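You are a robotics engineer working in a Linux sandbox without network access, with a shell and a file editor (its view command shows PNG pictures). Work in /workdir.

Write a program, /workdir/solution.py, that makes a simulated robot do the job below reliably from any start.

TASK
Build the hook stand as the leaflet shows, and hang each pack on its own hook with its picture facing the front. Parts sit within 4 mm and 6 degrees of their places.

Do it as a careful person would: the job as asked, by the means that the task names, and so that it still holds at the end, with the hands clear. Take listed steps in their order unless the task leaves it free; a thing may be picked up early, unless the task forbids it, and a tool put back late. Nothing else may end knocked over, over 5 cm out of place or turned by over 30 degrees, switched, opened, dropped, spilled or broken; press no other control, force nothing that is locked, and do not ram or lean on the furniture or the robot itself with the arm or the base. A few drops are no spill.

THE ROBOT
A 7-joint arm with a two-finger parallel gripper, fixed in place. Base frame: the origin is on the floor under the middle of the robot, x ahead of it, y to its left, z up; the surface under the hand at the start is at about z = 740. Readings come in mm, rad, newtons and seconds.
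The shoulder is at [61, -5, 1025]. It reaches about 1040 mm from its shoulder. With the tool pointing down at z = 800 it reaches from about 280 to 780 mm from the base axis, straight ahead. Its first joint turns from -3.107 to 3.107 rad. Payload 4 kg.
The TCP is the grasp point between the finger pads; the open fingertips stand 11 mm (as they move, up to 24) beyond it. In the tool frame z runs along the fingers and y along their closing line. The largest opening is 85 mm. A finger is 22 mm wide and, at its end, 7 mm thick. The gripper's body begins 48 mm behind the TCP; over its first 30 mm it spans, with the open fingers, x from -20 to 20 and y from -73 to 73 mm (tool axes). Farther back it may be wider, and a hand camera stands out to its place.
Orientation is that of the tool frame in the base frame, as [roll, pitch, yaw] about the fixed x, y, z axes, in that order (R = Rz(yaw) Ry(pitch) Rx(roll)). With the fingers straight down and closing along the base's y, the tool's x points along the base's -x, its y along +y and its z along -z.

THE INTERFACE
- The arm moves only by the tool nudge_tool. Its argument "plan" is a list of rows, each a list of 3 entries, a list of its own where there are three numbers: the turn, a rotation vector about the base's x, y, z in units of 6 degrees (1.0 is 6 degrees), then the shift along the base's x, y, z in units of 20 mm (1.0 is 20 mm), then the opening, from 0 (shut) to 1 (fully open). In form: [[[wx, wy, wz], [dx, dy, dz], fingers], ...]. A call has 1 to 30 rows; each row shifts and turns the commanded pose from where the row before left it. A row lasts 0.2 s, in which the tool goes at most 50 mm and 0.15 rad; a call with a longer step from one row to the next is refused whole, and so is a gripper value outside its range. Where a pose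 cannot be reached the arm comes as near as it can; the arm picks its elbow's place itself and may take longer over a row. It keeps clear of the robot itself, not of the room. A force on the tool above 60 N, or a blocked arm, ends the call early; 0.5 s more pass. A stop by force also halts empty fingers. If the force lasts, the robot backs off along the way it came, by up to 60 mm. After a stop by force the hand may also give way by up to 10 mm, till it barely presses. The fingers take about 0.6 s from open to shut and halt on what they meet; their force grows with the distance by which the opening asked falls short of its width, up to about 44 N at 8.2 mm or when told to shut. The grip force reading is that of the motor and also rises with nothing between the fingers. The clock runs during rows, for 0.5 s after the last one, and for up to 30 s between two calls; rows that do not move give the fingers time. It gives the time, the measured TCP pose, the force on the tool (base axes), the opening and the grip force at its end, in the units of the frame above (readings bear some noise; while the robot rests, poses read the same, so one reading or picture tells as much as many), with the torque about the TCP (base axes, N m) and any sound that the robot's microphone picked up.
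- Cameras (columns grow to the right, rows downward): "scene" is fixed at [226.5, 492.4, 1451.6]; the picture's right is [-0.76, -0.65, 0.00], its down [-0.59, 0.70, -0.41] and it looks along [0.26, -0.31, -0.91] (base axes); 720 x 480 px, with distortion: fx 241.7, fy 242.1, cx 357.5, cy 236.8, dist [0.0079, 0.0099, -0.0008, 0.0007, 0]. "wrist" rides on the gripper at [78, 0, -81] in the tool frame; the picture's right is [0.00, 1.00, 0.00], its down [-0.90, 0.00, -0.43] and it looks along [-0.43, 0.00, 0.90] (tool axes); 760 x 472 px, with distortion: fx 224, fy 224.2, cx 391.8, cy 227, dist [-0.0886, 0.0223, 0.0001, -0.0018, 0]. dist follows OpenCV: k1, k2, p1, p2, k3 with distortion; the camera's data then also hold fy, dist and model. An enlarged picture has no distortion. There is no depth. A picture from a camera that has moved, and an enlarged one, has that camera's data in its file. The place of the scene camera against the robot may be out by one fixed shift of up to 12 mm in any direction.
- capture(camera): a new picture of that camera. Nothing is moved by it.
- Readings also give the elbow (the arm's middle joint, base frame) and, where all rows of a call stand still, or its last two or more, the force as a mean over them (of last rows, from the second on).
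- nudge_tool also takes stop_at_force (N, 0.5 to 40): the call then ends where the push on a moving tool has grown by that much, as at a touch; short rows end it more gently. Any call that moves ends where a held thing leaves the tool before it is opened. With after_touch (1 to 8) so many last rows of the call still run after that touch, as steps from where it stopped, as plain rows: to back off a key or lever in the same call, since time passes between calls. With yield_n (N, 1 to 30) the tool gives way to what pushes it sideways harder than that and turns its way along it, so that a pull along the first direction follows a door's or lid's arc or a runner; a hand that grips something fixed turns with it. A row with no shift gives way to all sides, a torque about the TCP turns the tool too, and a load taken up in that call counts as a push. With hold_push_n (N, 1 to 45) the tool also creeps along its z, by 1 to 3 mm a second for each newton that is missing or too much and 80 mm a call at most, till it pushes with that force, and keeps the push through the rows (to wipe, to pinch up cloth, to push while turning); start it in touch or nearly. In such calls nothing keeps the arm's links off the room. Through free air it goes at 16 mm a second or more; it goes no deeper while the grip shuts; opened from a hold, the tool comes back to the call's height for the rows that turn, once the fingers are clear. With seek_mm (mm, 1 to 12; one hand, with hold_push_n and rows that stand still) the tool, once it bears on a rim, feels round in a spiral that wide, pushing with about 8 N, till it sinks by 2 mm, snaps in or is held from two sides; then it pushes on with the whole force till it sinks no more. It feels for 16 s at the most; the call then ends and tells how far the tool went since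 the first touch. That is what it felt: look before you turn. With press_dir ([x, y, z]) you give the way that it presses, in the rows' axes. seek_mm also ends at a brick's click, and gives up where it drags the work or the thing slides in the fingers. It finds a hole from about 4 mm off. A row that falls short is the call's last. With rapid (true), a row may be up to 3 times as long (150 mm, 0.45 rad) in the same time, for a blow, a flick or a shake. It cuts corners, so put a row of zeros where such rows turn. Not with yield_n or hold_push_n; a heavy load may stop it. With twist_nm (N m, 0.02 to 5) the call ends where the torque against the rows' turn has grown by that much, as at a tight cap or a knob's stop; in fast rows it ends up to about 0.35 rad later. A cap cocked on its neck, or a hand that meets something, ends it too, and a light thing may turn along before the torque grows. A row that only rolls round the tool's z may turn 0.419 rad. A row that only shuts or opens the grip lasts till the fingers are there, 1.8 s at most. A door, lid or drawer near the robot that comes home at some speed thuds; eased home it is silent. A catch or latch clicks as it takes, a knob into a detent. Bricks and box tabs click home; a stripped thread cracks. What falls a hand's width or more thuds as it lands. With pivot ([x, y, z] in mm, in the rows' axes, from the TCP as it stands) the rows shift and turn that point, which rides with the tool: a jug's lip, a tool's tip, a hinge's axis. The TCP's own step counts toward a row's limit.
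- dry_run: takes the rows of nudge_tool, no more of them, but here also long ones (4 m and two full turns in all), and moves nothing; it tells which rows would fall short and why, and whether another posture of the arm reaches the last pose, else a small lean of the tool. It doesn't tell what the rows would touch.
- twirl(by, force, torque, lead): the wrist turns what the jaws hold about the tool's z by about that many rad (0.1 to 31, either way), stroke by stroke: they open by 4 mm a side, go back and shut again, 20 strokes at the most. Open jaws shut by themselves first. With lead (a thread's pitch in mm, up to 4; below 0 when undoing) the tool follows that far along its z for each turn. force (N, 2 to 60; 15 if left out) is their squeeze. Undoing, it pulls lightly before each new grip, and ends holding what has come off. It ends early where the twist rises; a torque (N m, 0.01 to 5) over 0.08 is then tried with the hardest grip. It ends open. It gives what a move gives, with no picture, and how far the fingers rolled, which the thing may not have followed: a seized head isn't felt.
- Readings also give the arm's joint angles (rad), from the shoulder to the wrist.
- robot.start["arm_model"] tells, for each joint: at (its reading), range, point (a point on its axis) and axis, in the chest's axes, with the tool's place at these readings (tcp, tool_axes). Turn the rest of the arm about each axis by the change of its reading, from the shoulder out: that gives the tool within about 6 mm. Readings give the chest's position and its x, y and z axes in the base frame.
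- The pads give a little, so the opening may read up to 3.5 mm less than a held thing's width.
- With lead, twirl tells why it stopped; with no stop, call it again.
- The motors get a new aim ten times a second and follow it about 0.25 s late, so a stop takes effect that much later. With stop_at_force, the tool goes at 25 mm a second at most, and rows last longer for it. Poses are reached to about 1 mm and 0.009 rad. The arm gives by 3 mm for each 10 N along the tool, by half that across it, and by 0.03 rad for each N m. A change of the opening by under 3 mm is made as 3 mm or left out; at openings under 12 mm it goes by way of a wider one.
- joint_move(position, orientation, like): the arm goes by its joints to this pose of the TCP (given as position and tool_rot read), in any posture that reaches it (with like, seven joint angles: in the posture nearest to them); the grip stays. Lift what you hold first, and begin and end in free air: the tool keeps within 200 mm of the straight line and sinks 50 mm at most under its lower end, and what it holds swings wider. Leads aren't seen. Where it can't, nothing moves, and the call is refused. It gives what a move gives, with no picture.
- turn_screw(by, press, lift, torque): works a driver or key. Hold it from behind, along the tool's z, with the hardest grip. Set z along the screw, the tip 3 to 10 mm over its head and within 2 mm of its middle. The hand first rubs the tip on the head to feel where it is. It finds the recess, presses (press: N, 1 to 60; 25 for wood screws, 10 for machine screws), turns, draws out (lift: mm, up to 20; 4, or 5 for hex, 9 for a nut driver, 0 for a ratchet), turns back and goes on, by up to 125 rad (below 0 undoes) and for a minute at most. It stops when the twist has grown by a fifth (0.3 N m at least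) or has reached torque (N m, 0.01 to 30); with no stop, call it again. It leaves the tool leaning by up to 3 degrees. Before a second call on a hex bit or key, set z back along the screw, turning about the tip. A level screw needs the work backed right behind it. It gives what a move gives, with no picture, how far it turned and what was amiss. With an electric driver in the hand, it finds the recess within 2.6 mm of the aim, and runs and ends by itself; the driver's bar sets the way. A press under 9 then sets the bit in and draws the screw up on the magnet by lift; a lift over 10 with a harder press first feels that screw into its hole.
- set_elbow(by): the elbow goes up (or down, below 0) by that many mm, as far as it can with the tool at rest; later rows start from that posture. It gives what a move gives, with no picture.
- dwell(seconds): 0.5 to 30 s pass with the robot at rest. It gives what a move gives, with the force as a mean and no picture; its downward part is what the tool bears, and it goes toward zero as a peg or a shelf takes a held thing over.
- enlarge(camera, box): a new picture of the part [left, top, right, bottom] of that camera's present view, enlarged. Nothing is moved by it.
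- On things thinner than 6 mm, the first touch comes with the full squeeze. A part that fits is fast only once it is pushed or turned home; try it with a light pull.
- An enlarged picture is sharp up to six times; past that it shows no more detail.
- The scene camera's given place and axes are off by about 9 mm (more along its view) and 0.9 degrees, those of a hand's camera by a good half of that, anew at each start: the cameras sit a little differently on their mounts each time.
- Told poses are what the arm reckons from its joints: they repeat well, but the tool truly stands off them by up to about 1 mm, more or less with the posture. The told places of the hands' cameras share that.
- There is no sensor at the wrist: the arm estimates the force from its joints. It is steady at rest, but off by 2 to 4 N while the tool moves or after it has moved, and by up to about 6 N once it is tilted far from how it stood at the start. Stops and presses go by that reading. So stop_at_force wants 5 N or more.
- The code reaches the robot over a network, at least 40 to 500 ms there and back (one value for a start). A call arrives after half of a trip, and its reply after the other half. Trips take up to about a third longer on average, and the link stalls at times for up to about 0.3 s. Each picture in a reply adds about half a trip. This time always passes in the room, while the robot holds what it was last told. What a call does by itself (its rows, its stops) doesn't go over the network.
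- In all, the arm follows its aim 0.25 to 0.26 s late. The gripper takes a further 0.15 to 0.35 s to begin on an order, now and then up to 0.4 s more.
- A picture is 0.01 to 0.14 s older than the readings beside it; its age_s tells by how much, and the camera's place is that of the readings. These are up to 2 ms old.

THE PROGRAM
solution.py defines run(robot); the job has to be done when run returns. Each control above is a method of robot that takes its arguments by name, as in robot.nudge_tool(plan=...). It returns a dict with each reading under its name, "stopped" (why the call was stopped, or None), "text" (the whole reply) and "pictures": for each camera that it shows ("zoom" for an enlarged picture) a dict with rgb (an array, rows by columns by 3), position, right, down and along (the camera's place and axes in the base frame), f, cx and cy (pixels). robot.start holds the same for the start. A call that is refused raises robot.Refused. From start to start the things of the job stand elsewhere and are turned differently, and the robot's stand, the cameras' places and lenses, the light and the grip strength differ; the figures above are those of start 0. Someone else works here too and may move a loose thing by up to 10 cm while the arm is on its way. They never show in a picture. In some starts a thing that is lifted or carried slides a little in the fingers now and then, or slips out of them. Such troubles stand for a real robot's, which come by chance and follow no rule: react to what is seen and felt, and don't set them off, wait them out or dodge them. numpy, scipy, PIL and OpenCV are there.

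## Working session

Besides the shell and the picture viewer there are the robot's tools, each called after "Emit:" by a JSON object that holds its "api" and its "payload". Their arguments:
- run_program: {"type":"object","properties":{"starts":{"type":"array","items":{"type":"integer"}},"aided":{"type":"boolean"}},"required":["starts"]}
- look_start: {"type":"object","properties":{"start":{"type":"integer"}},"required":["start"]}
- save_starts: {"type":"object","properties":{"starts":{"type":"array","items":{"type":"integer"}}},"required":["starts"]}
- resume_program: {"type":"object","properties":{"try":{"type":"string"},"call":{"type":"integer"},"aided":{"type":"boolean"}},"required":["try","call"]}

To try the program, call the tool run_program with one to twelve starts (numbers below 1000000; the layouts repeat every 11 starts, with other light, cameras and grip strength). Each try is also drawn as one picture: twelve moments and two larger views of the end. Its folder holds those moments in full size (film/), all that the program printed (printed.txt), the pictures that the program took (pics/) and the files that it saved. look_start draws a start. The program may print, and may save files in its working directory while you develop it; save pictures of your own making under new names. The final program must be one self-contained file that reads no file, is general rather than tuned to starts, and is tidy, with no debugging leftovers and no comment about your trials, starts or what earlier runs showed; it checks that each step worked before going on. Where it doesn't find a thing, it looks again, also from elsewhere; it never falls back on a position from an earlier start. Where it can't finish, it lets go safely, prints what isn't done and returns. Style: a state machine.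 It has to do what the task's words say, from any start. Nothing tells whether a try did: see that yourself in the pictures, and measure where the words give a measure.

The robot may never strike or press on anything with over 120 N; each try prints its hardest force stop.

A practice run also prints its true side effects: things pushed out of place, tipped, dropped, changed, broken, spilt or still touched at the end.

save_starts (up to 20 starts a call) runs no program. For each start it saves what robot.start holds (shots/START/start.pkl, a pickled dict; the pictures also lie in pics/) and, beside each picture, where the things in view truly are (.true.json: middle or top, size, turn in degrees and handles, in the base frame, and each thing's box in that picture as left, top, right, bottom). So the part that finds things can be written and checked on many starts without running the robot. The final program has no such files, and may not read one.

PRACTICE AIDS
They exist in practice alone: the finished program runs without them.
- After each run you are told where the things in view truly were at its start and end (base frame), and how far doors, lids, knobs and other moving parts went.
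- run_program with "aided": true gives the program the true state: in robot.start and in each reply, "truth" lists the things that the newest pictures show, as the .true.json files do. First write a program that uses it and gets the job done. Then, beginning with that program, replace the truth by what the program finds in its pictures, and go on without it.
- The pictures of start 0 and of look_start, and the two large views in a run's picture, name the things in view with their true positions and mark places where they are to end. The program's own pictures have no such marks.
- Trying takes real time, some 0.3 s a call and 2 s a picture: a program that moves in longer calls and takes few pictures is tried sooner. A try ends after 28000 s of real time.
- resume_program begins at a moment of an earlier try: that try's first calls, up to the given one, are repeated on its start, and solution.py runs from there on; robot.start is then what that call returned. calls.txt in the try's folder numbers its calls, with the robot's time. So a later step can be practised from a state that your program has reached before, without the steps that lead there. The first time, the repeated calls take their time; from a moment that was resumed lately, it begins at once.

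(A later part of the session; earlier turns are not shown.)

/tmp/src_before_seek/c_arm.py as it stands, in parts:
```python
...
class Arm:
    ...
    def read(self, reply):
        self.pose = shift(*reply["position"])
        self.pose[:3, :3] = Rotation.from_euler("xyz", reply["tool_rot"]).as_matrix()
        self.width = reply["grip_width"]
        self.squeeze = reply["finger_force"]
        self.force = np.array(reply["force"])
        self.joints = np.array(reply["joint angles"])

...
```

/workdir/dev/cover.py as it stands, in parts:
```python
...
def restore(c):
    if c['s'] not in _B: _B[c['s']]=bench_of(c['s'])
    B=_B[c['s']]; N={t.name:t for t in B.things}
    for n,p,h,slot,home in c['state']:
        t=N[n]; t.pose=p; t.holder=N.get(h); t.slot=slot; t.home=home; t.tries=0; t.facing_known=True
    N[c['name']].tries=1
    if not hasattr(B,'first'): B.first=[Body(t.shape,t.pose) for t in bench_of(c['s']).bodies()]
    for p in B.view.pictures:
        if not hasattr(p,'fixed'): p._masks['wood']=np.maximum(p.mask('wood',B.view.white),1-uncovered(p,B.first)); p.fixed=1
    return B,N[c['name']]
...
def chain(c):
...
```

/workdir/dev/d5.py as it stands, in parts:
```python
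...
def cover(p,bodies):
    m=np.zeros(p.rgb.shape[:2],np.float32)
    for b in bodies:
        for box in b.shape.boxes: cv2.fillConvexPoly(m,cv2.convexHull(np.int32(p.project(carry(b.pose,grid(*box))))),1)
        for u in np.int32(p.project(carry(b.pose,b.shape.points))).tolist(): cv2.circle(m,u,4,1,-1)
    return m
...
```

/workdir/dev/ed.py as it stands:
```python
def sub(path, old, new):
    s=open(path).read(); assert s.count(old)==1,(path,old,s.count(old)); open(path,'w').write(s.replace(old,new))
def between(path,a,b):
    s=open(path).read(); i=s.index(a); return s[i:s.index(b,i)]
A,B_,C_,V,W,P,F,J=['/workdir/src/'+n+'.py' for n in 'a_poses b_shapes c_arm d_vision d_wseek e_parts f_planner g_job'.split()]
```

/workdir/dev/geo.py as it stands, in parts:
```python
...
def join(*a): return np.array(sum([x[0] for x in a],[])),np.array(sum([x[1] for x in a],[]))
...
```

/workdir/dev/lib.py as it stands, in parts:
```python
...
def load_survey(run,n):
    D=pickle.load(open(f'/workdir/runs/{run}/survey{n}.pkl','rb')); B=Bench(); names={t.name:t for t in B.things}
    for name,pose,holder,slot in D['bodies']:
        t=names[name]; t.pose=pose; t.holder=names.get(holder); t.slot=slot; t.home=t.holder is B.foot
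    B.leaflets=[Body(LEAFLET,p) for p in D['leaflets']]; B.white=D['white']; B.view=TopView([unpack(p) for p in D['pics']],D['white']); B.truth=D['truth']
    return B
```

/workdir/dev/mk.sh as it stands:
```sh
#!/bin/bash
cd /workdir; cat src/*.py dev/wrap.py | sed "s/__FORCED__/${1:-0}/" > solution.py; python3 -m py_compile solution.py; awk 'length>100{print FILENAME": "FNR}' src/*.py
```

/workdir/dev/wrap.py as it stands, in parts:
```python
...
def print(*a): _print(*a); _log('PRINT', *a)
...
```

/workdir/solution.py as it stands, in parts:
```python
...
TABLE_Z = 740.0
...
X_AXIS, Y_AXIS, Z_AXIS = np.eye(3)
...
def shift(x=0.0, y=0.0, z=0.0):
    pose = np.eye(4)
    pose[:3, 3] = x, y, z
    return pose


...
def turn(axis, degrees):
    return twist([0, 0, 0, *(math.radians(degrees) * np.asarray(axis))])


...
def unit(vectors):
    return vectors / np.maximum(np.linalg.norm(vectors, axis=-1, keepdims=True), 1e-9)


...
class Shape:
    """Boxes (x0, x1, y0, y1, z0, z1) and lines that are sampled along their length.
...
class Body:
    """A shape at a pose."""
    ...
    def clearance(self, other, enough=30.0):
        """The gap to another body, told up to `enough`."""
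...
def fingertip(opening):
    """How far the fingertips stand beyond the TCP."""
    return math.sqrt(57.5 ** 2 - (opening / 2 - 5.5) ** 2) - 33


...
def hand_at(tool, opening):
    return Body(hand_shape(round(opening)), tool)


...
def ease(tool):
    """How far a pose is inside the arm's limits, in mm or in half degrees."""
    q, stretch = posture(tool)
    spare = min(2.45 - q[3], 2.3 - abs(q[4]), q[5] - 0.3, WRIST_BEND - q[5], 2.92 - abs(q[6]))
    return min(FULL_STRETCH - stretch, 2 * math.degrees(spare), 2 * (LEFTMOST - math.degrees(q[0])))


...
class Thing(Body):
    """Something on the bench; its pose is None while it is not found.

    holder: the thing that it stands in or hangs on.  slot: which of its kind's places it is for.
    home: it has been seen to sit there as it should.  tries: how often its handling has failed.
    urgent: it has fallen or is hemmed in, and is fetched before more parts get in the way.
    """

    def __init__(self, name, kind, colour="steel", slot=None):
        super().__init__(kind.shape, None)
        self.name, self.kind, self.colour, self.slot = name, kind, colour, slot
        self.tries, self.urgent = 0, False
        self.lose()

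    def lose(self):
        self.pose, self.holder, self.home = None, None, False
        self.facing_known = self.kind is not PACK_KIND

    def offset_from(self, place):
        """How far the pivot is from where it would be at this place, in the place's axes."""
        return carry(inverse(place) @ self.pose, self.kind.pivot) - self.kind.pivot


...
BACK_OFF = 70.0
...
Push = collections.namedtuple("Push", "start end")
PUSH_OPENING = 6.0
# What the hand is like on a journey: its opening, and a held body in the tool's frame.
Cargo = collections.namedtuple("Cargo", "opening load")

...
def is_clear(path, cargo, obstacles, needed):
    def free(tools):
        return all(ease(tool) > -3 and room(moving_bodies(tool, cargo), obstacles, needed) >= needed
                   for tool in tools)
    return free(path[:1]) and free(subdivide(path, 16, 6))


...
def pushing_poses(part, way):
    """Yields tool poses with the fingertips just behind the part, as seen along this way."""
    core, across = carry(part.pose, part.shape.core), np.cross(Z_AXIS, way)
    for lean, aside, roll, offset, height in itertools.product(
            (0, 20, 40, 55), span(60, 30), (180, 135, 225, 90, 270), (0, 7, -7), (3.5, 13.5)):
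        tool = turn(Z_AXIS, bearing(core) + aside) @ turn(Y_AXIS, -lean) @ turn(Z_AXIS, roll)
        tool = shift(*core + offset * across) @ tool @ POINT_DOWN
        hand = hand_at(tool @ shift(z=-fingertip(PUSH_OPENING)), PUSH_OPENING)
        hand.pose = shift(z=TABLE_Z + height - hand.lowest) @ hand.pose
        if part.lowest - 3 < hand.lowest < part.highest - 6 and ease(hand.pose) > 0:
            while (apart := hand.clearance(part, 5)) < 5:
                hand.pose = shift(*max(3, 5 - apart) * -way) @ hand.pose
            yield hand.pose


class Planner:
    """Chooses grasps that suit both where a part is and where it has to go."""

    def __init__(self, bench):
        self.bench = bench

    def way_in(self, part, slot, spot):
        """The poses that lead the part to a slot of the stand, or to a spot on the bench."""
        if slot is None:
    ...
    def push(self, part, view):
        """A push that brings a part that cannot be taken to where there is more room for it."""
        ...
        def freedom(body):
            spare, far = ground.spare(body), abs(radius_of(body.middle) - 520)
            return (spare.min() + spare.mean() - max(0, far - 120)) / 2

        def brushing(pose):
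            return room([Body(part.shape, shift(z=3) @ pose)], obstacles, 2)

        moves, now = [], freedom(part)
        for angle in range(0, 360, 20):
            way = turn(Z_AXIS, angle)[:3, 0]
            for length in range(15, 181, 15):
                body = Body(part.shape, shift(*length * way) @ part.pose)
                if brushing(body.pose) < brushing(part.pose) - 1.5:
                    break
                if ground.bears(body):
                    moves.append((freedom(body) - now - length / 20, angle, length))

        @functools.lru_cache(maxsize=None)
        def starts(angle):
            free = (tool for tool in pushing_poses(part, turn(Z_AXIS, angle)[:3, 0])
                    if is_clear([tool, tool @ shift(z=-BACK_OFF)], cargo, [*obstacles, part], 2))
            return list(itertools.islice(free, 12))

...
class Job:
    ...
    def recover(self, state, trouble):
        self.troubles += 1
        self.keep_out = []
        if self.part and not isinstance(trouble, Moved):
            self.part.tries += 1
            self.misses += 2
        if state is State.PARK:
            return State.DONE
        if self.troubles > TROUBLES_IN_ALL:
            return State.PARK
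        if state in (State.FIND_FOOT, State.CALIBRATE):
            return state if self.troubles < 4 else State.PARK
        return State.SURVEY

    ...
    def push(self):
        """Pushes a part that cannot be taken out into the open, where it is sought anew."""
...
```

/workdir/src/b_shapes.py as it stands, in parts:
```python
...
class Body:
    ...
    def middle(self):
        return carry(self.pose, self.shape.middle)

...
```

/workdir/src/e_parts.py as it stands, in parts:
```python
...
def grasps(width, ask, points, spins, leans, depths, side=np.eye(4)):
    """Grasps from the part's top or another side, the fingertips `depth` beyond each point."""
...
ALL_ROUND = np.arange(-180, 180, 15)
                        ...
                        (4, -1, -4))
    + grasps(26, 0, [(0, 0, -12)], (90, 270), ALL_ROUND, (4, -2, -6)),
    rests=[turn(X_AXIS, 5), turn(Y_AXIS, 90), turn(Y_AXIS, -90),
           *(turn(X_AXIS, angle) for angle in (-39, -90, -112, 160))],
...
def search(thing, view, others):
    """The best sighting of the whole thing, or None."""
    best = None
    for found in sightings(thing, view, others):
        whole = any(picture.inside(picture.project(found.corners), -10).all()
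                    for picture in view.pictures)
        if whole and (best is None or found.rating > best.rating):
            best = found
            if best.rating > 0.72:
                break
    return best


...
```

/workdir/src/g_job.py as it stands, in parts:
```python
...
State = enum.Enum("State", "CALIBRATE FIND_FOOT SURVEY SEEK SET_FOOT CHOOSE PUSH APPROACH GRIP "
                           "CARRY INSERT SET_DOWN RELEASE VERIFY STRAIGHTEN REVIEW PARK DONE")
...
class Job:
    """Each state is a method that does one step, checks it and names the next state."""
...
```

View /workdir/v/a.jpg

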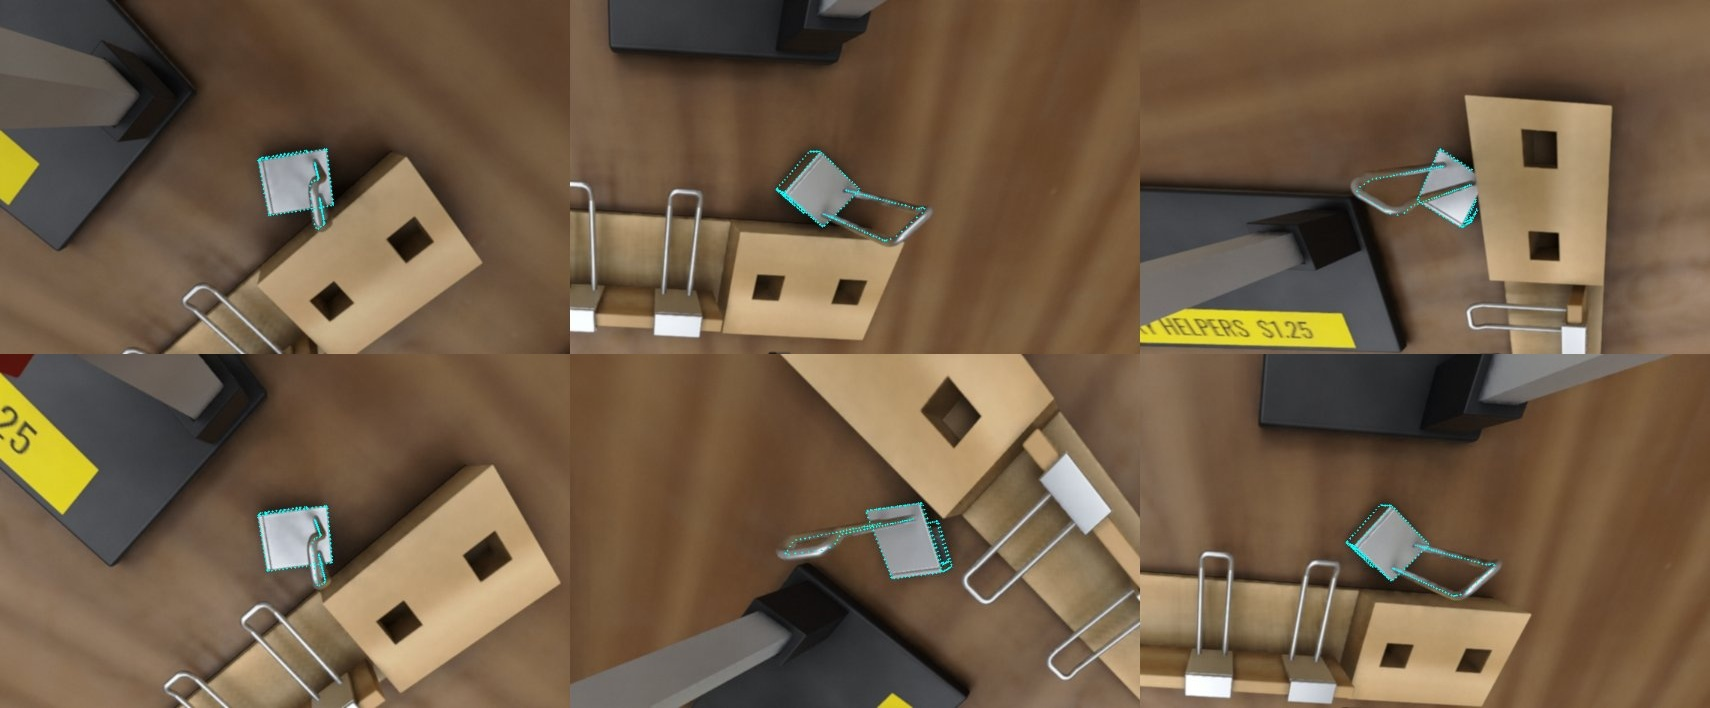

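```bash
cd /workdir; cat /tmp/cov0.txt /tmp/cov1.txt | awk '{print $3, $5}' | head -0; cat /tmp/cov0.txt /tmp/cov1.txt | python3 -c "
import sys,re,collections
C=collections.defaultdict(collections.Counter)
for l in sys.stdin:
    m=re.match(r'(\d+) (\d+) (post|crossbar|hook|\w+ pack)( \d)? (\S+) r',l)
    if not m: print('??',l[:100]); continue
    ch=m[5].split('>'); k='NONE' if ch[-1] in('NONE','LOOP') else 'dismantle' if any(':' in c for c in ch) else '>'.join(ch)
    if '!' in m[5]: k+='!'
    C[m[3].split()[-1]][k]+=1
for k in C: print(k,dict(C[k]))
"; grep -h -E 'NONE|LOOP|!' /tmp/cov0.txt /tmp/cov1.txt | cut -c1-260; cat dev/t7.py | head -30
```

```text
post {'fit': 23, 'dismantle': 10, 'down>fit': 3, 'push>fit': 3, 'push>push>down>fit': 1, 'NONE': 2, 'stop>fit': 5, 'push>stop>fit': 1}
crossbar {'down>down>fit': 2, 'down>fit': 14, 'fit': 2, 'stop>fit': 3, 'down>stop>fit': 2, 'NONE': 1}
hook {'dismantle': 23, 'fit': 22, 'push>push>push>down>down>fit': 1, 'push>push>down>down>topple>down>fit': 1, 'down>fit': 3, 'push>push>down>down>fit': 1, 'dismantle!': 1, 'push>fit': 2, 'push>down>fit': 1, 'down>down>topple>down>fit': 1, 'push>push>fit': 1, 'push>stop>fit': 2, 'stop>fit': 6, 'NONE': 6}
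pack {'down!carry>fit!': 1, 'down>fit': 13, 'dismantle': 25, 'down>down>fit': 5, 'down!carry>down>fit!': 1, 'fit': 6, 'push>down>down>fit': 1, 'push>down>fit': 1, 'NONE': 3, 'stop>fit': 5, 'down>stop>fit': 5, 'push>down>stop>fit': 1, 'down>down>stop>fit': 1}
18 0 green pack down!carry>fit r539 down [-1. -0. -0.] foot [-89. -17.  33.] near [('foot', 0), ('post 1', 14)] 4s
52 1 blue pack down!carry>down>fit r600 down [-1. -0. -0.] foot [-97. -27.  33.] near [('foot', 0)] 27s
122 4 hook 2 down!carry>ho:fit>fit r602 down [-0.  -0.1 -1. ] foot [10.  7. 23.] near [('foot', 0)] 6s
5 0 post 2 NONE r543 down [-1. -0. -0.] foot [87. 41. 18.] near [('foot', 0)] 4s
19 0 green pack NONE r599 down [-0. -1. -0.] foot [-8. 79. 11.] near [('foot', 0)] 45s
43 1 hook 1 push>NONE r631 down [-0.  -0.3  0.9] foot [191. -11.   7.] near [] 16s
45 1 green pack push>NONE r701 down [-0. -1. -0.] foot [-186.   54.   11.] near [('foot', 5), ('post 1', 13)] 17s
47 1 green pack push>NONE r660 down [-1. -0. -0.] foot [12. 43. 33.] near [('foot', 0)] 75s
65 2 hook 3 push>NONE r550 down [ 0.  -0.3  0.9] foot [156. -55.   7.] near [('foot', 18)] 13s
69 2 hook 1 push>NONE r579 down [ 0.  -0.3  0.9] foot [ 70. -17.  17.] near [('foot', 0)] 12s
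95 3 hook 2 push>NONE r588 down [ 0.  -0.3  0.9] foot [52. 42. 17.] near [('foot', 0)] 89s
97 3 hook 1 push>NONE r634 down [ 1.  -0.1  0. ] foot [23. -4. 21.] near [('foot', 0)] 124s
111 4 post 2 NONE r603 down [-0. -1. -0.] foot [ -9. 100.   8.] near [('foot', 16), ('hook block', 4), ('hook 1', 7), ('hook 2', 11), ('hook 3', 18)] 27s
115 4 crossbar down>down>down>down>down>down>LOOP r639 down [-0. -1. -0.] foot [  66. -197.   12.] near [] 22s
117 4 hook 3 push>push>push>push>down>down>LOOP r541 down [ 1.  -0.1  0. ] foot [ 83. -21.  21.] near [('foot', 0), ('post 2', 14)] 124s
exec(open('/workdir/dev/lib.py').read())
NAMES={'foot':'stand foot','hook block':'hook block','crossbar':'crossbar','blue pack':'bag clip pack','green pack':'jar label pack','purple pack':'drying sachet pack'}
def bench_of(s):
    L=pickle.load(open(f'runs/008_start{s}/log.pkl','rb'))
    T={t['name']:t for l in L for t in l['truth']}
    B=Bench()
    for th in (B.foot,B.block,B.bar,*B.packs): th.pose=tpose(T[NAMES[th.name]])
    for p,o in zip(B.posts+B.hooks,BLOCK_HOLES+BLOCK_RAIL): p.pose=B.block.pose@o; p.holder=B.block
    B.leaflets=[Body(LEAFLET,tpose(T['leaflet'],(0,-96,0)))]
    m=pickle.load(open(f'runs/008_start{s}/mount.pkl','rb'))
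    P=[]
    for l in L[:3]:
        pose=shift(*l['position']); pose[:3,:3]=np.transpose([l['right'],l['down'],l['along']]); P.append(Picture(l,pose@m,[hand_at(l['tool'],l['width'])]))
    B.view=TopView(P,white_of(P))
    return B
def desc(part,plan,Pl):
    g=plan.grasp; lean=math.degrees(math.acos(min(1,abs(g.pose[2,2]))))*-np.sign(g.pose[2,0])*np.sign(g.pose[2,2])
    w=Pl.way_in(part,plan.slot,plan.spot)
    return f"{part.name[:2]}{plan.slot if plan.slot is not None else '_SPOT'} l{lean:.0f} c{g.cost:.0f} o{plan.take-g.width:.0f}/{plan.leave-g.width:.0f} e{ease(part.pose@plan.twin@g.pose):.0f}/{reach_margin(w,g):.0f}"
def simulate(B):
    Pl=Planner(B); line=''; ok=True
    if not Pl.reach_test()(B.foot.pose,6):
        g=Pl.foot_goal(B.bodies(B.foot))
        if g is None: line+='NOGOAL '
        else:
            line+='DRAG %.0f/%.0f '%gap(g,B.foot.pose)
            for k in range(2):
                pl=Pl.drag(g)
                if pl is None: line+='NODRAG '; break
                B.move(B.foot,pl.spot)
```

```bash
cd /workdir; export OMP_NUM_THREADS=1; python3 - <<'E'
exec(open('/workdir/dev/ed.py').read())
sub(P,"""    + grasps(26, 0, [(0, 0, -12)], (90, 270), ALL_ROUND, (4, -2, -6)),""",
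"""    + grasps(26, 0, [(0, 0, -12)], (90, 270), ALL_ROUND, (4, -2, -6))
    + grasps(19, 0, [(0, -25, -26), (0, -48, -26)], (90, 270), ALL_ROUND, (8, 3)),""")
sub(J,"if best.rating > 0.72:\n                    break\n        self.keep_out","if best.rating > 0.68:\n                    break\n        self.keep_out")
E
cat > dev/d9.py <<'E'
exec(open('/workdir/dev/lib.py').read())
import os
run,n=sys.argv[1],int(sys.argv[2])
B=load_survey(run,n); print([(t.name,t.pose is not None,t.holder and t.holder.name) for t in B.things])
print([(t['name'],t['centre'],t['yaw'],t['tilt']) for t in B.truth if 'hook' in t['name']])
E
python3 dev/d9.py 030_start39 163; cat dev/a4.py; python3 dev/a4.py
```

```text
[('foot', True, None), ('hook block', True, None), ('post 1', True, 'foot'), ('post 2', True, 'foot'), ('crossbar', True, 'foot'), ('hook 1', True, 'hook block'), ('hook 2', True, 'hook block'), ('hook 3', False, None), ('blue pack', True, None), ('green pack', True, None), ('purple pack', True, None)]
[('loop hook', [540.0, 286.0, 771.0], -149.0, 1), ('loop hook', [490.0, 256.0, 771.0], -149.0, 1), ('loop hook', [584.0, 361.0, 778.0], 90.0, 90)]
exec(open('/workdir/dev/cover.py').read().split("if __name__=='__main__':\n    if sys.argv[1]=='make'")[0])
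S=pickle.load(open('/workdir/dev/cover.pkl','rb'))
# attitude graph on an empty bench
for kind,shape in ((HOOK_KIND,HOOK),(BAR_KIND,BAR),(PACK_KIND,PACK)):
    downs=[]
    for c in S:
        B,part=restore(c)
        if part.kind is kind and not any(np.linalg.norm(c['down']-d)<0.15 for d in downs): downs.append(c['down'])
    def lay(R):
        b=Body(shape,R); return shift(z=TABLE_Z-b.lowest)@R
    for d in downs:
        T=np.eye(4); T[:3,:3]=Rotation.align_vectors([[0,0,-1]],[d])[0].as_matrix(); T=lay(T); out=[]
        ok=lambda P,g:(P@g.pose)[2,2]<-0.45 and hand_at(P@g.pose,g.width+8).lowest>TABLE_Z+2
        G=[g for tw in kind.twins for g in [x._replace(pose=tw@x.pose) for x in kind.grasps+kind.spare_grasps] if ok(T,g) and hand_at(T@g.pose,g.width+8).clearance(Body(shape,T))>0]
        for r in kind.rests: out.append(sum(ok(lay(r),g) for g in G))
        print(d.round(2),sum(np.linalg.norm(c['down']-d)<0.15 for c in S if restore(c)[1].kind is kind),len(G),out)
[-0.    0.63 -0.78] 8 170 [np.int64(95), np.int64(5), np.int64(5), np.int64(170), np.int64(49), np.int64(31), np.int64(0)]
[-0.   -0.34  0.94] 19 80 [np.int64(0), np.int64(0), np.int64(0), np.int64(0), np.int64(1), np.int64(12), np.int64(80)]
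[ 1.   -0.08  0.  ] 23 83 [np.int64(21), np.int64(83), np.int64(0), np.int64(5), np.int64(0), np.int64(0), np.int64(0)]
[ 0.    1.   -0.01] 6 94 [np.int64(2), np.int64(0), np.int64(0), np.int64(49), np.int64(94), np.int64(76), np.int64(1)]
[-0.   -0.11 -0.99] 17 225 [np.int64(224), np.int64(24), np.int64(24), np.int64(94), np.int64(2), np.int64(0), np.int64(0)]
[-1.   -0.08  0.  ] 26 83 [np.int64(21), np.int64(0), np.int64(83), np.int64(5), np.int64(0), np.int64(0), np.int64(0)]
[-0. -1. -0.] 9 108 [np.int64(0), np.int64(30), np.int64(108), np.int64(0)]
[0. 1. 0.] 14 108 [np.int64(0), np.int64(30), np.int64(0), np.int64(0)]
[0. 0. 1.] 6 76 [np.int64(0), np.int64(20), np.int64(0), np.int64(76)]
[-0. -0. -1.] 3 172 [np.int64(172), np.int64(32), np.int64(0), np.int64(0)]
[-1. -0. -0.] 1 136 [np.int64(32), np.int64(0), np.int64(30), np.int64(20)]
[-1. -0. -0.] 22 64 [np.int64(18), np.int64(0), np.int64(0), np.int64(0), np.int64(64)]
[-0. -1. -0.] 27 80 [np.int64(22), np.int64(0), np.int64(80), np.int64(0), np.int64(0)]
[0. 1. 0.] 30 80 [np.int64(22), np.int64(80), np.int64(0), np.int64(0), np.int64(0)]
[-0. -0. -1.] 9 196 [np.int64(196), np.int64(22), np.int64(22), np.int64(18), np.int64(18)]
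[1. 0. 0.] 11 64 [np.int64(18), np.int64(0), np.int64(0), np.int64(64), np.int64(0)]
```

```bash
cd /workdir; export OMP_NUM_THREADS=1; python3 - <<'E'
exec(open('/workdir/dev/ed.py').read())
sub(F,between(F,"        hand = hand_at(tool @ shift(z=-fingertip(PUSH_OPENING))","class Planner"),
"""        tips = Body(PUSHING_TIPS, tool)
        tips.pose = shift(z=TABLE_Z + height - tips.lowest) @ tips.pose
        if part.lowest - 3 < tips.lowest < core[2] - 2:
            while (apart := tips.clearance(part, 5)) < 5:
                tips.pose = shift(*max(1, 5 - apart) * -way) @ tips.pose
            yield tips.pose @ shift(z=-fingertip(PUSH_OPENING))


""")
sub(F,"PUSH_OPENING = 6.0\n","PUSH_OPENING = 6.0\nPUSHING_TIPS = Shape([(-11, 11, -10.5, 10.5, -20, 0)], spacing=5.0)\n")
sub(F,"""        for angle in range(0, 360, 20):
            way = turn(Z_AXIS, angle)[:3, 0]
""","""        futile = [push.end[:3, 3] - push.start[:3, 3] for place, push in part.pushes
                  if math.dist(place, part.middle) < 10]
        for angle in range(0, 360, 20):
            way = turn(Z_AXIS, angle)[:3, 0]
            if any(way @ unit(earlier) > 0.7 for earlier in futile):
                continue
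""")
sub(F,"""                    if is_clear([tool, tool @ shift(z=-BACK_OFF)], cargo, [*obstacles, part], 2))""",
"""                    if ease(tool) > 0 and is_clear([tool], cargo, [part], 4)
                    and is_clear([tool, tool @ shift(z=-BACK_OFF)], cargo, [*obstacles, part], 2))""")
sub(P,"self.tries, self.urgent = 0, False","self.tries, self.urgent, self.pushes = 0, False, []")
sub(P,"""    urgent: it has fallen or is hemmed in, and is fetched before more parts get in the way.
""","""    urgent: it has fallen or is hemmed in, and is fetched before more parts get in the way.
    pushes: where it lay each time that it was pushed, and that push.
""")
sub(J,"""        self.part.tries += 1
        self.arm.opening = PUSH_OPENING""","""        self.part.tries += 1
        self.part.pushes.append((self.part.middle, self.plan))
        self.arm.opening = PUSH_OPENING""")
sub('/workdir/dev/cover.py',"t.tries=0; t.facing_known=True","t.tries=0; t.facing_known=True; t.pushes=[]")
E
bash dev/mk.sh; cat src/*.py > solution.py
(nohup python3 dev/cover.py 0 > /tmp/cov0.txt 2>&1 &) ; (nohup python3 dev/cover.py 1 > /tmp/cov1.txt 2>&1 &); sleep 60; cat /tmp/cov?.txt | cut -c1-200
```

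```text
0 0 post 1 fit r614 down [-0. -1. -0.] foot [-7. 94.  8.] near [('foot', 5), ('leaf', 7)] 1s
2 0 post 1 push>down>po:fit>fit r450 down [-0. -1. -0.] foot [173. -48.   8.] near [('hook block', 13), ('hook 1', 10), ('hook 2', 11)] 8s
4 0 post 2 down>fit r565 down [0. 1. 0.] foot [138.  67.   8.] near [('foot', 3), ('leaf', 0)] 5s
6 0 crossbar down>down>fit r531 down [-0. -1. -0.] foot [-34.  -1.  22.] near [('foot', 5), ('post 1', 11)] 6s
8 0 crossbar down>fit r514 down [0. 1. 0.] foot [-1. -8. 22.] near [('foot', 0), ('post 1', 7)] 2s
10 0 hook 3 push>down>ho:fit>ho:fit>down>down>fit r561 down [-0.  -0.3  0.9] foot [-114.   -5.   17.] near [('foot', 0)] 25s
1 0 post 1 fit r591 down [1. 0. 0.] foot [128.  93.   8.] near [] 0s
3 0 post 2 fit r598 down [-1. -0. -0.] foot [256.  92.   8.] near [('hook block', 18), ('leaf', 11)] 0s
5 0 post 2 down>fit r543 down [-1. -0. -0.] foot [87. 41. 18.] near [('foot', 0)] 5s
7 0 crossbar down>fit r612 down [0. 1. 0.] foot [-1. 94. 12.] near [('foot', 13), ('leaf', 16)] 1s
9 0 hook 3 fit r364 down [-0.   0.6 -0.8] foot [ 312. -170.   29.] near [('hook block', 7)] 0s
11 0 hook 3 fit r402 down [ 1.  -0.1  0. ] foot [ 311. -127.   11.] near [('hook block', 10), ('hook 2', 19)] 0s
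13 0 hook 2 push>down>ho:fit>fit r527 down [ 0.  1. -0.] foot [35. 16. 47.] near [('foot', 0)] 12s
```

Emit:
{"api": "run_program", "payload": {"starts": [50,51,52]}}

```text
start 50: the program ran to its end; ended at 494 s after 223 calls; force stops 0; side effects: none; picture: runs/031_start50/film.png
truly, at the start (base frame, mm): stand foot middle [434.0, 487.0, 761.0], turned -58.0 degrees; square post middle [633.0, 326.0, 823.0], turned -59.0 degrees; square post middle [592.0, 301.0, 823.0], turned -59.0 degrees; crossbar middle [197.0, 435.0, 752.0], turned -30.0 degrees; loop hook middle [540.0, 286.0, 771.0], turned -149.0 degrees; bag clip pack middle [238.0, 580.0, 792.0], turned 52.0 degrees; loop hook middle [491.0, 256.0, 771.0], turned -149.0 degrees; jar label pack middle [316.0, 626.0, 792.0], turned -90.0 degrees; loop hook middle [441.0, 226.0, 771.0], turned -149.0 degrees; drying sachet pack middle [189.0, 640.0, 792.0], turned -32.0 degrees; hook block middle [537.0, 267.0, 762.0], turned -149.0 degrees
truly, at the end (base frame, mm): stand foot middle [434.0, 487.0, 761.0], turned -58.0 degrees; square post middle [403.0, 603.0, 827.0], turned 32.0 degrees; square post middle [524.0, 407.0, 827.0], turned 32.0 degrees; crossbar middle [463.0, 505.0, 895.0], turned 122.0 degrees; loop hook middle [399.0, 550.0, 887.0], turned -58.0 degrees; bag clip pack middle [397.0, 548.0, 836.0], turned -58.0 degrees; loop hook middle [436.0, 489.0, 887.0], turned -58.0 degrees; jar label pack middle [436.0, 487.0, 836.0], turned -58.0 degrees; loop hook middle [475.0, 427.0, 887.0], turned -58.0 degrees; drying sachet pack middle [474.0, 427.0, 836.0], turned -58.0 degrees
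truly, parts that move: yellow mailer right inner wall turns from 90 (shut) to 0 (open) degrees: 0 at the start, 0 to 0 on the way, 0 at the end; yellow mailer right wall top turns from 90 (shut) to 0 (open) degrees: 0 at the start, 0 to 0 on the way, 0 at the end; yellow mailer right lid wing turns from 90 (shut) to 0 (open) degrees: 0 at the start, 0 to 0 on the way, 0 at the end; yellow mailer right back ear turns from 90 (shut) to 0 (open) degrees: 0 at the start, 0 to 0 on the way, 0 at the end
The stand is complete.

start 51: the program ran to its end; ended at 942 s after 390 calls; force stops 0; side effects: none; picture: runs/031_start51/film.png
truly, at the start (base frame, mm): stand foot middle [395.0, 550.0, 761.0], turned 160.0 degrees; square post middle [621.0, 385.0, 823.0], turned -44.0 degrees; square post middle [587.0, 351.0, 823.0], turned -44.0 degrees; crossbar middle [322.0, 426.0, 752.0], turned -43.0 degrees; loop hook middle [541.0, 323.0, 771.0], turned -134.0 degrees; bag clip pack middle [199.0, 650.0, 792.0], turned -75.0 degrees; loop hook middle [501.0, 282.0, 771.0], turned -134.0 degrees; jar label pack middle [237.0, 712.0, 792.0], turned -56.0 degrees; loop hook middle [460.0, 240.0, 771.0], turned -134.0 degrees; drying sachet pack middle [159.0, 528.0, 792.0], turned -34.0 degrees; hook block middle [542.0, 305.0, 762.0], turned -134.0 degrees
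truly, at the end (base frame, mm): stand foot middle [426.0, 487.0, 761.0], turned 152.0 degrees; square post middle [308.0, 510.0, 827.0], turned 62.0 degrees; square post middle [512.0, 403.0, 827.0], turned -118.0 degrees; crossbar middle [410.0, 457.0, 895.0], turned -28.0 degrees; loop hook middle [425.0, 484.0, 887.0], turned 152.0 degrees; bag clip pack middle [490.0, 453.0, 836.0], turned 153.0 degrees; loop hook middle [361.0, 517.0, 887.0], turned 152.0 degrees; jar label pack middle [427.0, 488.0, 836.0], turned 153.0 degrees; loop hook middle [489.0, 450.0, 887.0], turned 152.0 degrees; drying sachet pack middle [363.0, 520.0, 836.0], turned 152.0 degrees
truly, parts that move: yellow mailer right inner wall turns from 90 (shut) to 0 (open) degrees: 0 at the start, 0 to 0 on the way, 0 at the end; yellow mailer right lid wing turns from 90 (shut) to 0 (open) degrees: 0 at the start, 0 to 0 on the way, 0 at the end; yellow mailer right back ear turns from 90 (shut) to 0 (open) degrees: 0 at the start, 0 to 0 on the way, 0 at the end; yellow mailer right wall top turns from 90 (shut) to 0 (open) degrees: 0 at the start, 0 to 0 on the way, 0 at the end; yellow mailer right outer wall turns from 90 (shut) to 0 (open) degrees: 0 at the start, 0 to 0 on the way, 0 at the end
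SET_FOOT: the foot is not where it was
INSERT: the post 1 did not go in
CARRY: the post 2 has left the fingers
CARRY: the post 2 has left the fingers
CARRY: the purple pack has left the fingers
The stand is complete.

start 52: the program ran to its end; ended at 539 s after 246 calls; force stops 0; side effects: none; picture: runs/031_start52/film.png
truly, at the start (base frame, mm): stand foot middle [297.0, 571.0, 761.0], turned 138.0 degrees; square post middle [558.0, 448.0, 823.0], turned -53.0 degrees; square post middle [520.0, 419.0, 823.0], turned -53.0 degrees; crossbar middle [143.0, 537.0, 752.0], turned 140.0 degrees; loop hook middle [471.0, 398.0, 771.0], turned -143.0 degrees; bag clip pack middle [139.0, 727.0, 792.0], turned -30.0 degrees; loop hook middle [424.0, 363.0, 771.0], turned -143.0 degrees; jar label pack middle [186.0, 759.0, 792.0], turned -134.0 degrees; loop hook middle [378.0, 329.0, 771.0], turned -143.0 degrees; drying sachet pack middle [101.0, 686.0, 792.0], turned -64.0 degrees; hook block middle [469.0, 380.0, 762.0], turned -143.0 degrees; sale flash middle [634.0, 252.0, 783.0], turned -45.0 degrees; top rail middle [602.0, 164.0, 751.0], turned -45.0 degrees
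truly, at the end (base frame, mm): stand foot middle [297.0, 571.0, 761.0], turned 138.0 degrees; square post middle [189.0, 621.0, 827.0], turned 48.0 degrees; square post middle [360.0, 469.0, 827.0], turned -132.0 degrees; crossbar middle [274.0, 546.0, 895.0], turned 138.0 degrees; loop hook middle [349.0, 520.0, 887.0], turned 138.0 degrees; bag clip pack middle [352.0, 525.0, 836.0], turned 139.0 degrees; loop hook middle [296.0, 568.0, 887.0], turned 138.0 degrees; jar label pack middle [298.0, 572.0, 836.0], turned 138.0 degrees; loop hook middle [242.0, 616.0, 887.0], turned 138.0 degrees; drying sachet pack middle [243.0, 617.0, 836.0], turned 139.0 degrees
truly, parts that move: yellow mailer right back ear turns from 90 (shut) to 0 (open) degrees: 0 at the start, 0 to 0 on the way, 0 at the end; yellow mailer right lid wing turns from 90 (shut) to 0 (open) degrees: 0 at the start, 0 to 0 on the way, 0 at the end; yellow mailer right inner wall turns from 90 (shut) to 0 (open) degrees: 0 at the start, 0 to 0 on the way, 0 at the end
The stand is complete.
```

View /workdir/runs/031_start51/film.png

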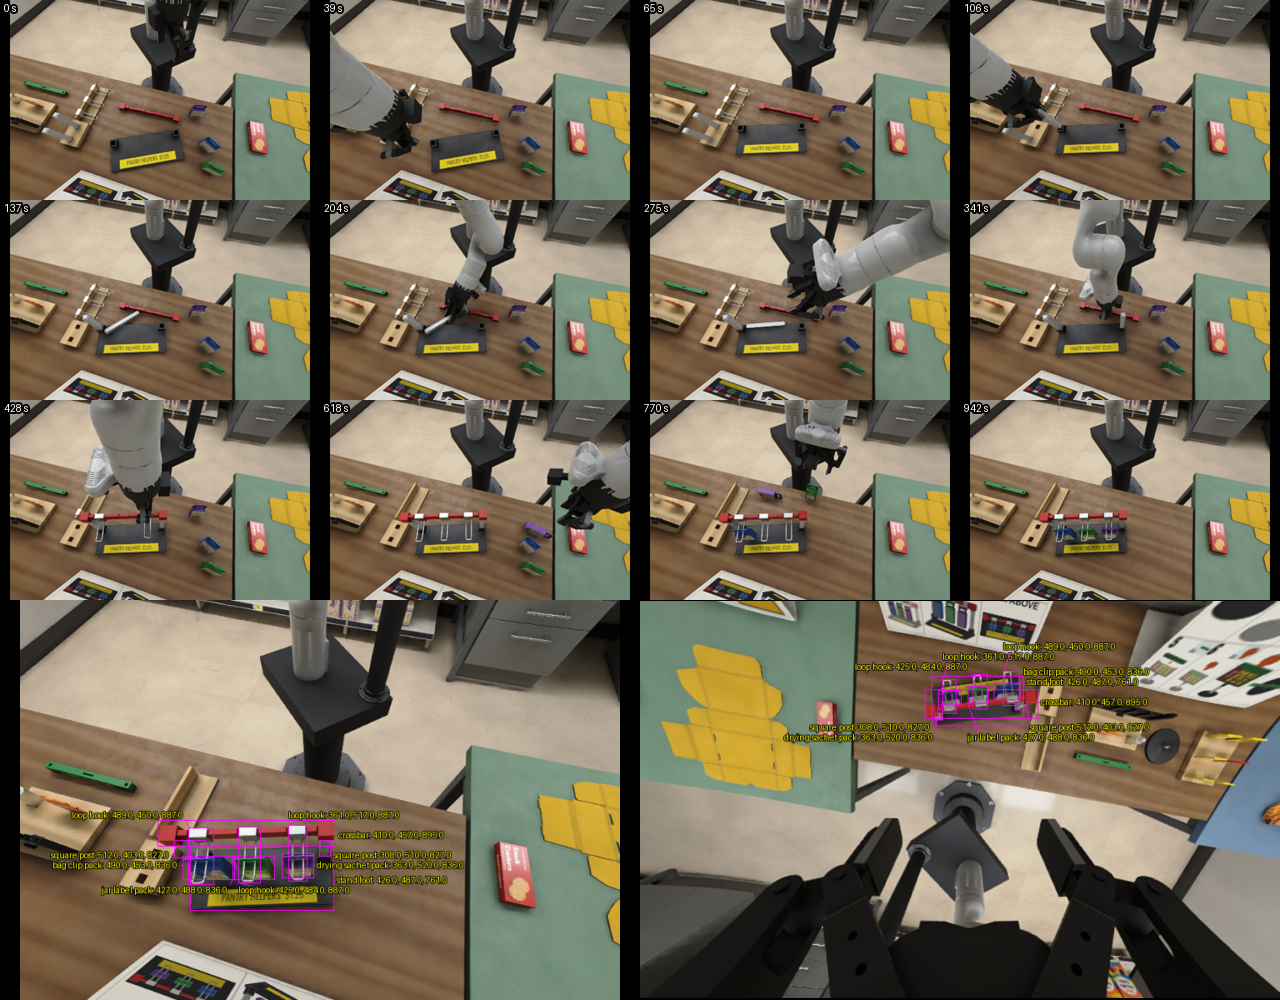

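```bash
cd /workdir; cp solution.py dev/baseline_031.py; cat > dev/covsum.py <<'E'
import sys,re,collections,glob
C=collections.defaultdict(collections.Counter); bad=[]
for f in glob.glob('/tmp/cov?.txt'):
  for l in open(f):
    m=re.match(r'(\d+) (\d+) (post|crossbar|hook|\w+ pack)( \d)? (\S+) r',l)
    if not m: print('??',l[:100]); continue
    ch=m[5].split('>'); k='NONE' if ch[-1] in('NONE','LOOP') else 'dismantle' if any(':' in c for c in ch) else '>'.join(ch)
    if '!' in m[5]: k+='!'
    if 'NONE' in k or '!' in k or len(ch)>9: bad.append(l.strip()[:260])
    C[m[3].split()[-1]][k]+=1
for k in C: print(k,sum(C[k].values()),dict(C[k]))
print('\n'.join(bad))
E
python3 dev/covsum.py
```

```text
post 66 {'fit': 29, 'down>fit': 10, 'push>down>fit': 3, 'push>fit': 3, 'dismantle': 19, 'push>push>down>fit': 1, 'push>push>push>push>push>push>fit': 1}
crossbar 33 {'down>fit': 24, 'down>down>fit': 6, 'fit': 3}
hook 99 {'fit': 32, 'dismantle': 43, 'NONE': 1, 'down>down>fit': 2, 'down>down>down>fit': 2, 'push>fit': 2, 'down>fit': 7, 'push>down>down>fit': 2, 'push>down>fit': 2, 'down!carry>fit!': 1, 'push>down>down>down>fit': 1, 'push>push>push>push>down>down>fit': 1, 'push>push>down>fit': 1, 'dismantle!': 1, 'push>push>fit': 1}
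pack 99 {'dismantle': 50, 'fit': 6, 'down>down>fit': 10, 'push>down>fit': 2, 'down>fit': 24, 'push>down>down>fit': 3, 'down!carry>fit!': 1, 'NONE': 2, 'down!carry>down>fit!': 1}
15 0 hook 1 down>down>down>down>down>down>down>down>down>down>down>down>down>down>gr:fit>bl:fit>NONE r464 down [ 1.  -0.1  0. ] foot [165. -33.  11.] near [('foot', 6)] 96s
19 0 green pack ho:down>ho:down>ho:down>cr:down>down>cr:fit>ho:fit>ho:fit>ho:fit>bl:fit>pu:fit>down>fit r599 down [-0. -1. -0.] foot [-8. 79. 11.] near [('foot', 0)] 36s
45 1 green pack push>ho:down>ho:down>ho:down>cr:down>po:down>bl:down>down>po:fit>cr:fit>ho:fit>ho:fit>ho:push>ho:fit>fit r701 down [-0. -1. -0.] foot [-186.   54.   11.] near [('foot', 5), ('post 1', 13)] 32s
47 1 green pack ho:down>ho:down>push>ho:down>down>ho:fit>ho:fit>ho:fit>pu:fit>bl:fit>down>fit r660 down [-1. -0. -0.] foot [12. 43. 33.] near [('foot', 0)] 31s
95 3 hook 2 push>ho:down>cr:down>down>cr:fit>ho:fit>ho:fit>down>down>fit r588 down [ 0.  -0.3  0.9] foot [52. 42. 17.] near [('foot', 0)] 48s
205 7 hook 1 push>ho:down>ho:down>cr:down>down>cr:fit>ho:fit>ho:fit>down>fit r622 down [-1.  -0.1  0. ] foot [ 96. -13.  21.] near [('foot', 0), ('post 2', 16)] 51s
231 8 hook 1 down!carry>fit r554 down [-1.  -0.1  0. ] foot [-92.  40.  21.] near [('foot', 0)] 2s
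237 8 blue pack push>pu:down>ho:down>ho:down>ho:down>cr:down>push>push>down>cr:fit>ho:fit>ho:fit>ho:fit>pu:fit>gr:down>gr:fit>down>fit r737 down [-1. -0. -0.] foot [213. -24.  23.] near [('green pack', 7)] 60s
289 10 green pack push>ho:down>ho:down>push>push>ho:down>cr:down>down>cr:fit>ho:fit>ho:fit>ho:fit>pu:fit>bl:fit>down>fit r604 down [1. 0. 0.] foot [-48.  35.  33.] near [('foot', 0)] 35s
18 0 green pack down!carry>fit r539 down [-1. -0. -0.] foot [-89. -17.  33.] near [('foot', 0), ('post 1', 14)] 2s
26 0 purple pack push>gr:down>push>ho:down>push>push>bl:down>push>ho:down>push>push>ho:down>cr:down>down>cr:fit>ho:fit>ho:fit>ho:fit>gr:fit>bl:fit>NONE r547 down [-0. -1. -0.] foot [17. 32. 21.] near [('foot', 0), ('green pack', 14)] 133s
52 1 blue pack down!carry>down>fit r600 down [-1. -0. -0.] foot [-97. -27.  33.] near [('foot', 0)] 16s
78 2 green pack push>bl:down>push>ho:down>push>push>ho:down>pu:down>ho:down>cr:down>down>cr:fit>ho:fit>ho:fit>ho:fit>fit>bl:fit>pu:fit r649 down [-0. -1. -0.] foot [-32.  45.  21.] near [('foot', 0), ('post 1', 20), ('blue pack', 20)] 82s
96 3 hook 1 push>ho:down>ho:down>cr:down>push>po:down>gr:down>down>po:fit>cr:fit>ho:fit>ho:fit>down>fit r626 down [ 1.  -0.1  0. ] foot [47.  4. 21.] near [('foot', 0)] 64s
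102 3 blue pack ho:down>ho:down>pu:down>ho:down>cr:down>down>cr:fit>ho:fit>ho:fit>ho:fit>pu:fit>gr:down>gr:fit>down>fit r651 down [1. 0. 0.] foot [-52. -15.  33.] near [('foot', 0)] 64s
122 4 hook 2 down!carry>ho:fit>fit r602 down [-0.  -0.1 -1. ] foot [10.  7. 23.] near [('foot', 0)] 3s
124 4 hook 1 push>push>push>push>ho:down>ho:down>cr:down>down>cr:fit>ho:fit>ho:fit>down>down>fit r659 down [-1.  -0.1  0. ] foot [-45.  -7.  21.] near [('foot', 0)] 70s
198 7 hook 3 push>cr:down>push>push>po:down>down>po:fit>cr:fit>ho:fit>ho:fit>down>fit r613 down [-1.  -0.1  0. ] foot [-36.  18.  21.] near [('foot', 0)] 39s
258 9 hook 1 push>ho:down>push>ho:down>cr:down>push>down>cr:fit>ho:fit>ho:fit>down>down>fit r650 down [-0.  -0.3  0.9] foot [38. 14. 17.] near [('foot', 0)] 75s
262 9 green pack push>ho:down>ho:down>ho:down>cr:down>po:down>bl:down>po:fit>po:down>po:fit>po:down>po:fit>po:down>po:fit>po:down>po:fit>po:down>po:fit>po:down>po:fit>po:down>po:fit>cr:fit>ho:fit>LOOP r789 down [-0. -1. -0.] foot [-190.   72.   11.] near [('fo
290 10 green pack ho:down>ho:down>ho:down>cr:down>po:down>bl:down>down>po:fit>cr:fit>ho:fit>ho:fit>ho:fit>bl:fit>pu:fit>down>fit r633 down [0. 1. 0.] foot [-167.   16.   11.] near [('foot', 13), ('blue pack', 1)] 26s
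```

```bash
cd /workdir; export OMP_NUM_THREADS=1; cat > dev/d10.py <<'E'
exec(open('/workdir/dev/cover.py').read().split("if __name__=='__main__':\n    if sys.argv[1]=='make'")[0])
S=pickle.load(open('/workdir/dev/cover.pkl','rb'))
_c=Job.choose
def c(self):
    r=_c(self); p=self.part
    if p is not None and r is not State.PUSH and r is not State.STRAIGHTEN:
        pl=self.plan; print('  ',p.name,'from',p.middle.round(),'up',p.pose[2,:3].round(2),'w',pl.grasp.width,'->',pl.slot,None if pl.spot is None else (Body(p.shape,pl.spot).middle.round(),pl.spot[2,:3].round(2)),'tries',p.tries,flush=True)
    return r
Job.choose=c
for i in map(int,sys.argv[1:]): print(i,chain(S[i]))
E
timeout 500 python3 dev/d10.py 15 262 2>&1 | cut -c1-220
```

```text
   hook 1 from [372. 344. 751.] up [-1.    0.08 -0.  ] w 13.6 -> None (array([-29., 548., 753.]), array([-1.,  0.,  0.])) tries 2
   hook 1 from [-29. 548. 753.] up [-1.  0.  0.] w 13.6 -> None (array([-29., 548., 753.]), array([-1.,  0.,  0.])) tries 3
   hook 1 from [-29. 548. 753.] up [-1.  0.  0.] w 13.6 -> None (array([-29., 548., 753.]), array([-1.,  0.,  0.])) tries 4
   hook 1 from [-29. 548. 753.] up [-1.  0.  0.] w 13.6 -> None (array([-29., 548., 753.]), array([-1.,  0.,  0.])) tries 5
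   hook 1 from [-29. 548. 753.] up [-1.  0.  0.] w 13.6 -> None (array([-29., 548., 753.]), array([-1.,  0.,  0.])) tries 6
   hook 1 from [-29. 548. 753.] up [-1.  0.  0.] w 13.6 -> None (array([-29., 548., 753.]), array([-1.,  0.,  0.])) tries 7
   hook 1 from [-29. 548. 753.] up [-1.  0.  0.] w 13.6 -> None (array([-29., 548., 753.]), array([-1.,  0.,  0.])) tries 8
   hook 1 from [-29. 548. 753.] up [-1.  0.  0.] w 13.6 -> None (array([-29., 548., 753.]), array([-1.,  0.,  0.])) tries 9
   hook 1 from [-29. 548. 753.] up [-1.  0.  0.] w 13.6 -> None (array([-29., 548., 753.]), array([-1.,  0.,  0.])) tries 10
   hook 1 from [-29. 548. 753.] up [-1.  0.  0.] w 13.6 -> None (array([-29., 548., 753.]), array([-1.,  0.,  0.])) tries 11
   hook 1 from [-29. 548. 753.] up [-1.  0.  0.] w 13.6 -> None (array([-29., 548., 753.]), array([-1.,  0.,  0.])) tries 12
   hook 1 from [-29. 548. 753.] up [-1.  0.  0.] w 13.6 -> None (array([-29., 548., 753.]), array([-1.,  0.,  0.])) tries 13
   hook 1 from [-29. 548. 753.] up [-1.  0.  0.] w 13.6 -> None (array([-29., 548., 753.]), array([-1.,  0.,  0.])) tries 14
   hook 1 from [-29. 548. 753.] up [-1.  0.  0.] w 13.6 -> None (array([-29., 548., 753.]), array([-1.,  0.,  0.])) tries 15
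   green pack from [194. 655. 792.] up [0. 0. 1.] w 46 -> 1 None tries 0
   blue pack from [ 57. 543. 792.] up [0. 0. 1.] w 46 -> 0 None tries 0
15 ['down', 'down', 'down', 'down', 'down', 'down', 'down', 'down', 'down', 'down', 'down', 'down', 'down', 'down', 'gr:fit', 'bl:fit', 'NONE']
   hook 1 from [312. 628. 890.] up [0. 0. 1.] w 13.6 -> None (array([271., 403., 754.]), array([0.  , 0.09, 1.  ])) tries 0
   hook 2 from [363. 577. 890.] up [0. 0. 1.] w 13.6 -> None (array([221., 479., 754.]), array([0.  , 0.09, 1.  ])) tries 0
   hook 3 from [414. 526. 890.] up [0. 0. 1.] w 13.6 -> None (array([361., 405., 754.]), array([0.  , 0.09, 1.  ])) tries 0
   crossbar from [384. 598. 895.] up [0. 0. 1.] w 8 -> None (array([ 96., 579., 753.]), array([0., 0., 1.])) tries 0
   post 2 from [303. 679. 827.] up [0. 0. 1.] w 15 -> None (array([331., 266., 748.]), array([-1.,  0.,  0.])) tries 0
   blue pack from [177. 695. 792.] up [0. 0. 1.] w 46 -> None (array([101., 654., 792.]), array([0., 0., 1.])) tries 0
   post 2 from [331. 266. 748.] up [ 0. -1.  0.] w 15 -> 0 None tries 0
   post 2 from [303. 679. 827.] up [0. 0. 1.] w 15 -> None (array([331., 266., 748.]), array([-1.,  0.,  0.])) tries 0
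   post 2 from [331. 266. 748.] up [ 0. -1.  0.] w 15 -> 0 None tries 0
   post 2 from [303. 679. 827.] up [0. 0. 1.] w 15 -> None (array([331., 266., 748.]), array([-1.,  0.,  0.])) tries 0
   post 2 from [331. 266. 748.] up [ 0. -1.  0.] w 15 -> 0 None tries 0
   post 2 from [303. 679. 827.] up [0. 0. 1.] w 15 -> None (array([331., 266., 748.]), array([-1.,  0.,  0.])) tries 0
   post 2 from [331. 266. 748.] up [ 0. -1.  0.] w 15 -> 0 None tries 0
   post 2 from [303. 679. 827.] up [0. 0. 1.] w 15 -> None (array([331., 266., 748.]), array([-1.,  0.,  0.])) tries 0
   post 2 from [331. 266. 748.] up [ 0. -1.  0.] w 15 -> 0 None tries 0
   post 2 from [303. 679. 827.] up [0. 0. 1.] w 15 -> None (array([331., 266., 748.]), array([-1.,  0.,  0.])) tries 0
   post 2 from [331. 266. 748.] up [ 0. -1.  0.] w 15 -> 0 None tries 0
   post 2 from [303. 679. 827.] up [0. 0. 1.] w 15 -> None (array([331., 266., 748.]), array([-1.,  0.,  0.])) tries 0
   post 2 from [331. 266. 748.] up [ 0. -1.  0.] w 15 -> 0 None tries 0
   post 2 from [303. 679. 827.] up [0. 0. 1.] w 15 -> None (array([331., 266., 748.]), array([-1.,  0.,  0.])) tries 0
   post 2 from [331. 266. 748.] up [ 0. -1.  0.] w 15 -> 0 None tries 0
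   crossbar from [ 96. 579. 753.] up [0. 0. 1.] w 8 -> 0 None tries 0
   hook 2 from [221. 479. 754.] up [0.   0.09 1.  ] w 13.6 -> 2 None tries 0
262 ['push', 'ho:down', 'ho:down', 'ho:down', 'cr:down', 'po:down', 'bl:down', 'po:fit', 'po:down', 'po:fit', 'po:down', 'po:fit', 'po:down', 'po:fit', 'po:down', 'po:fit', 'po:down', 'po:fit', 'po:down', 'po:fit', 'po:d
```

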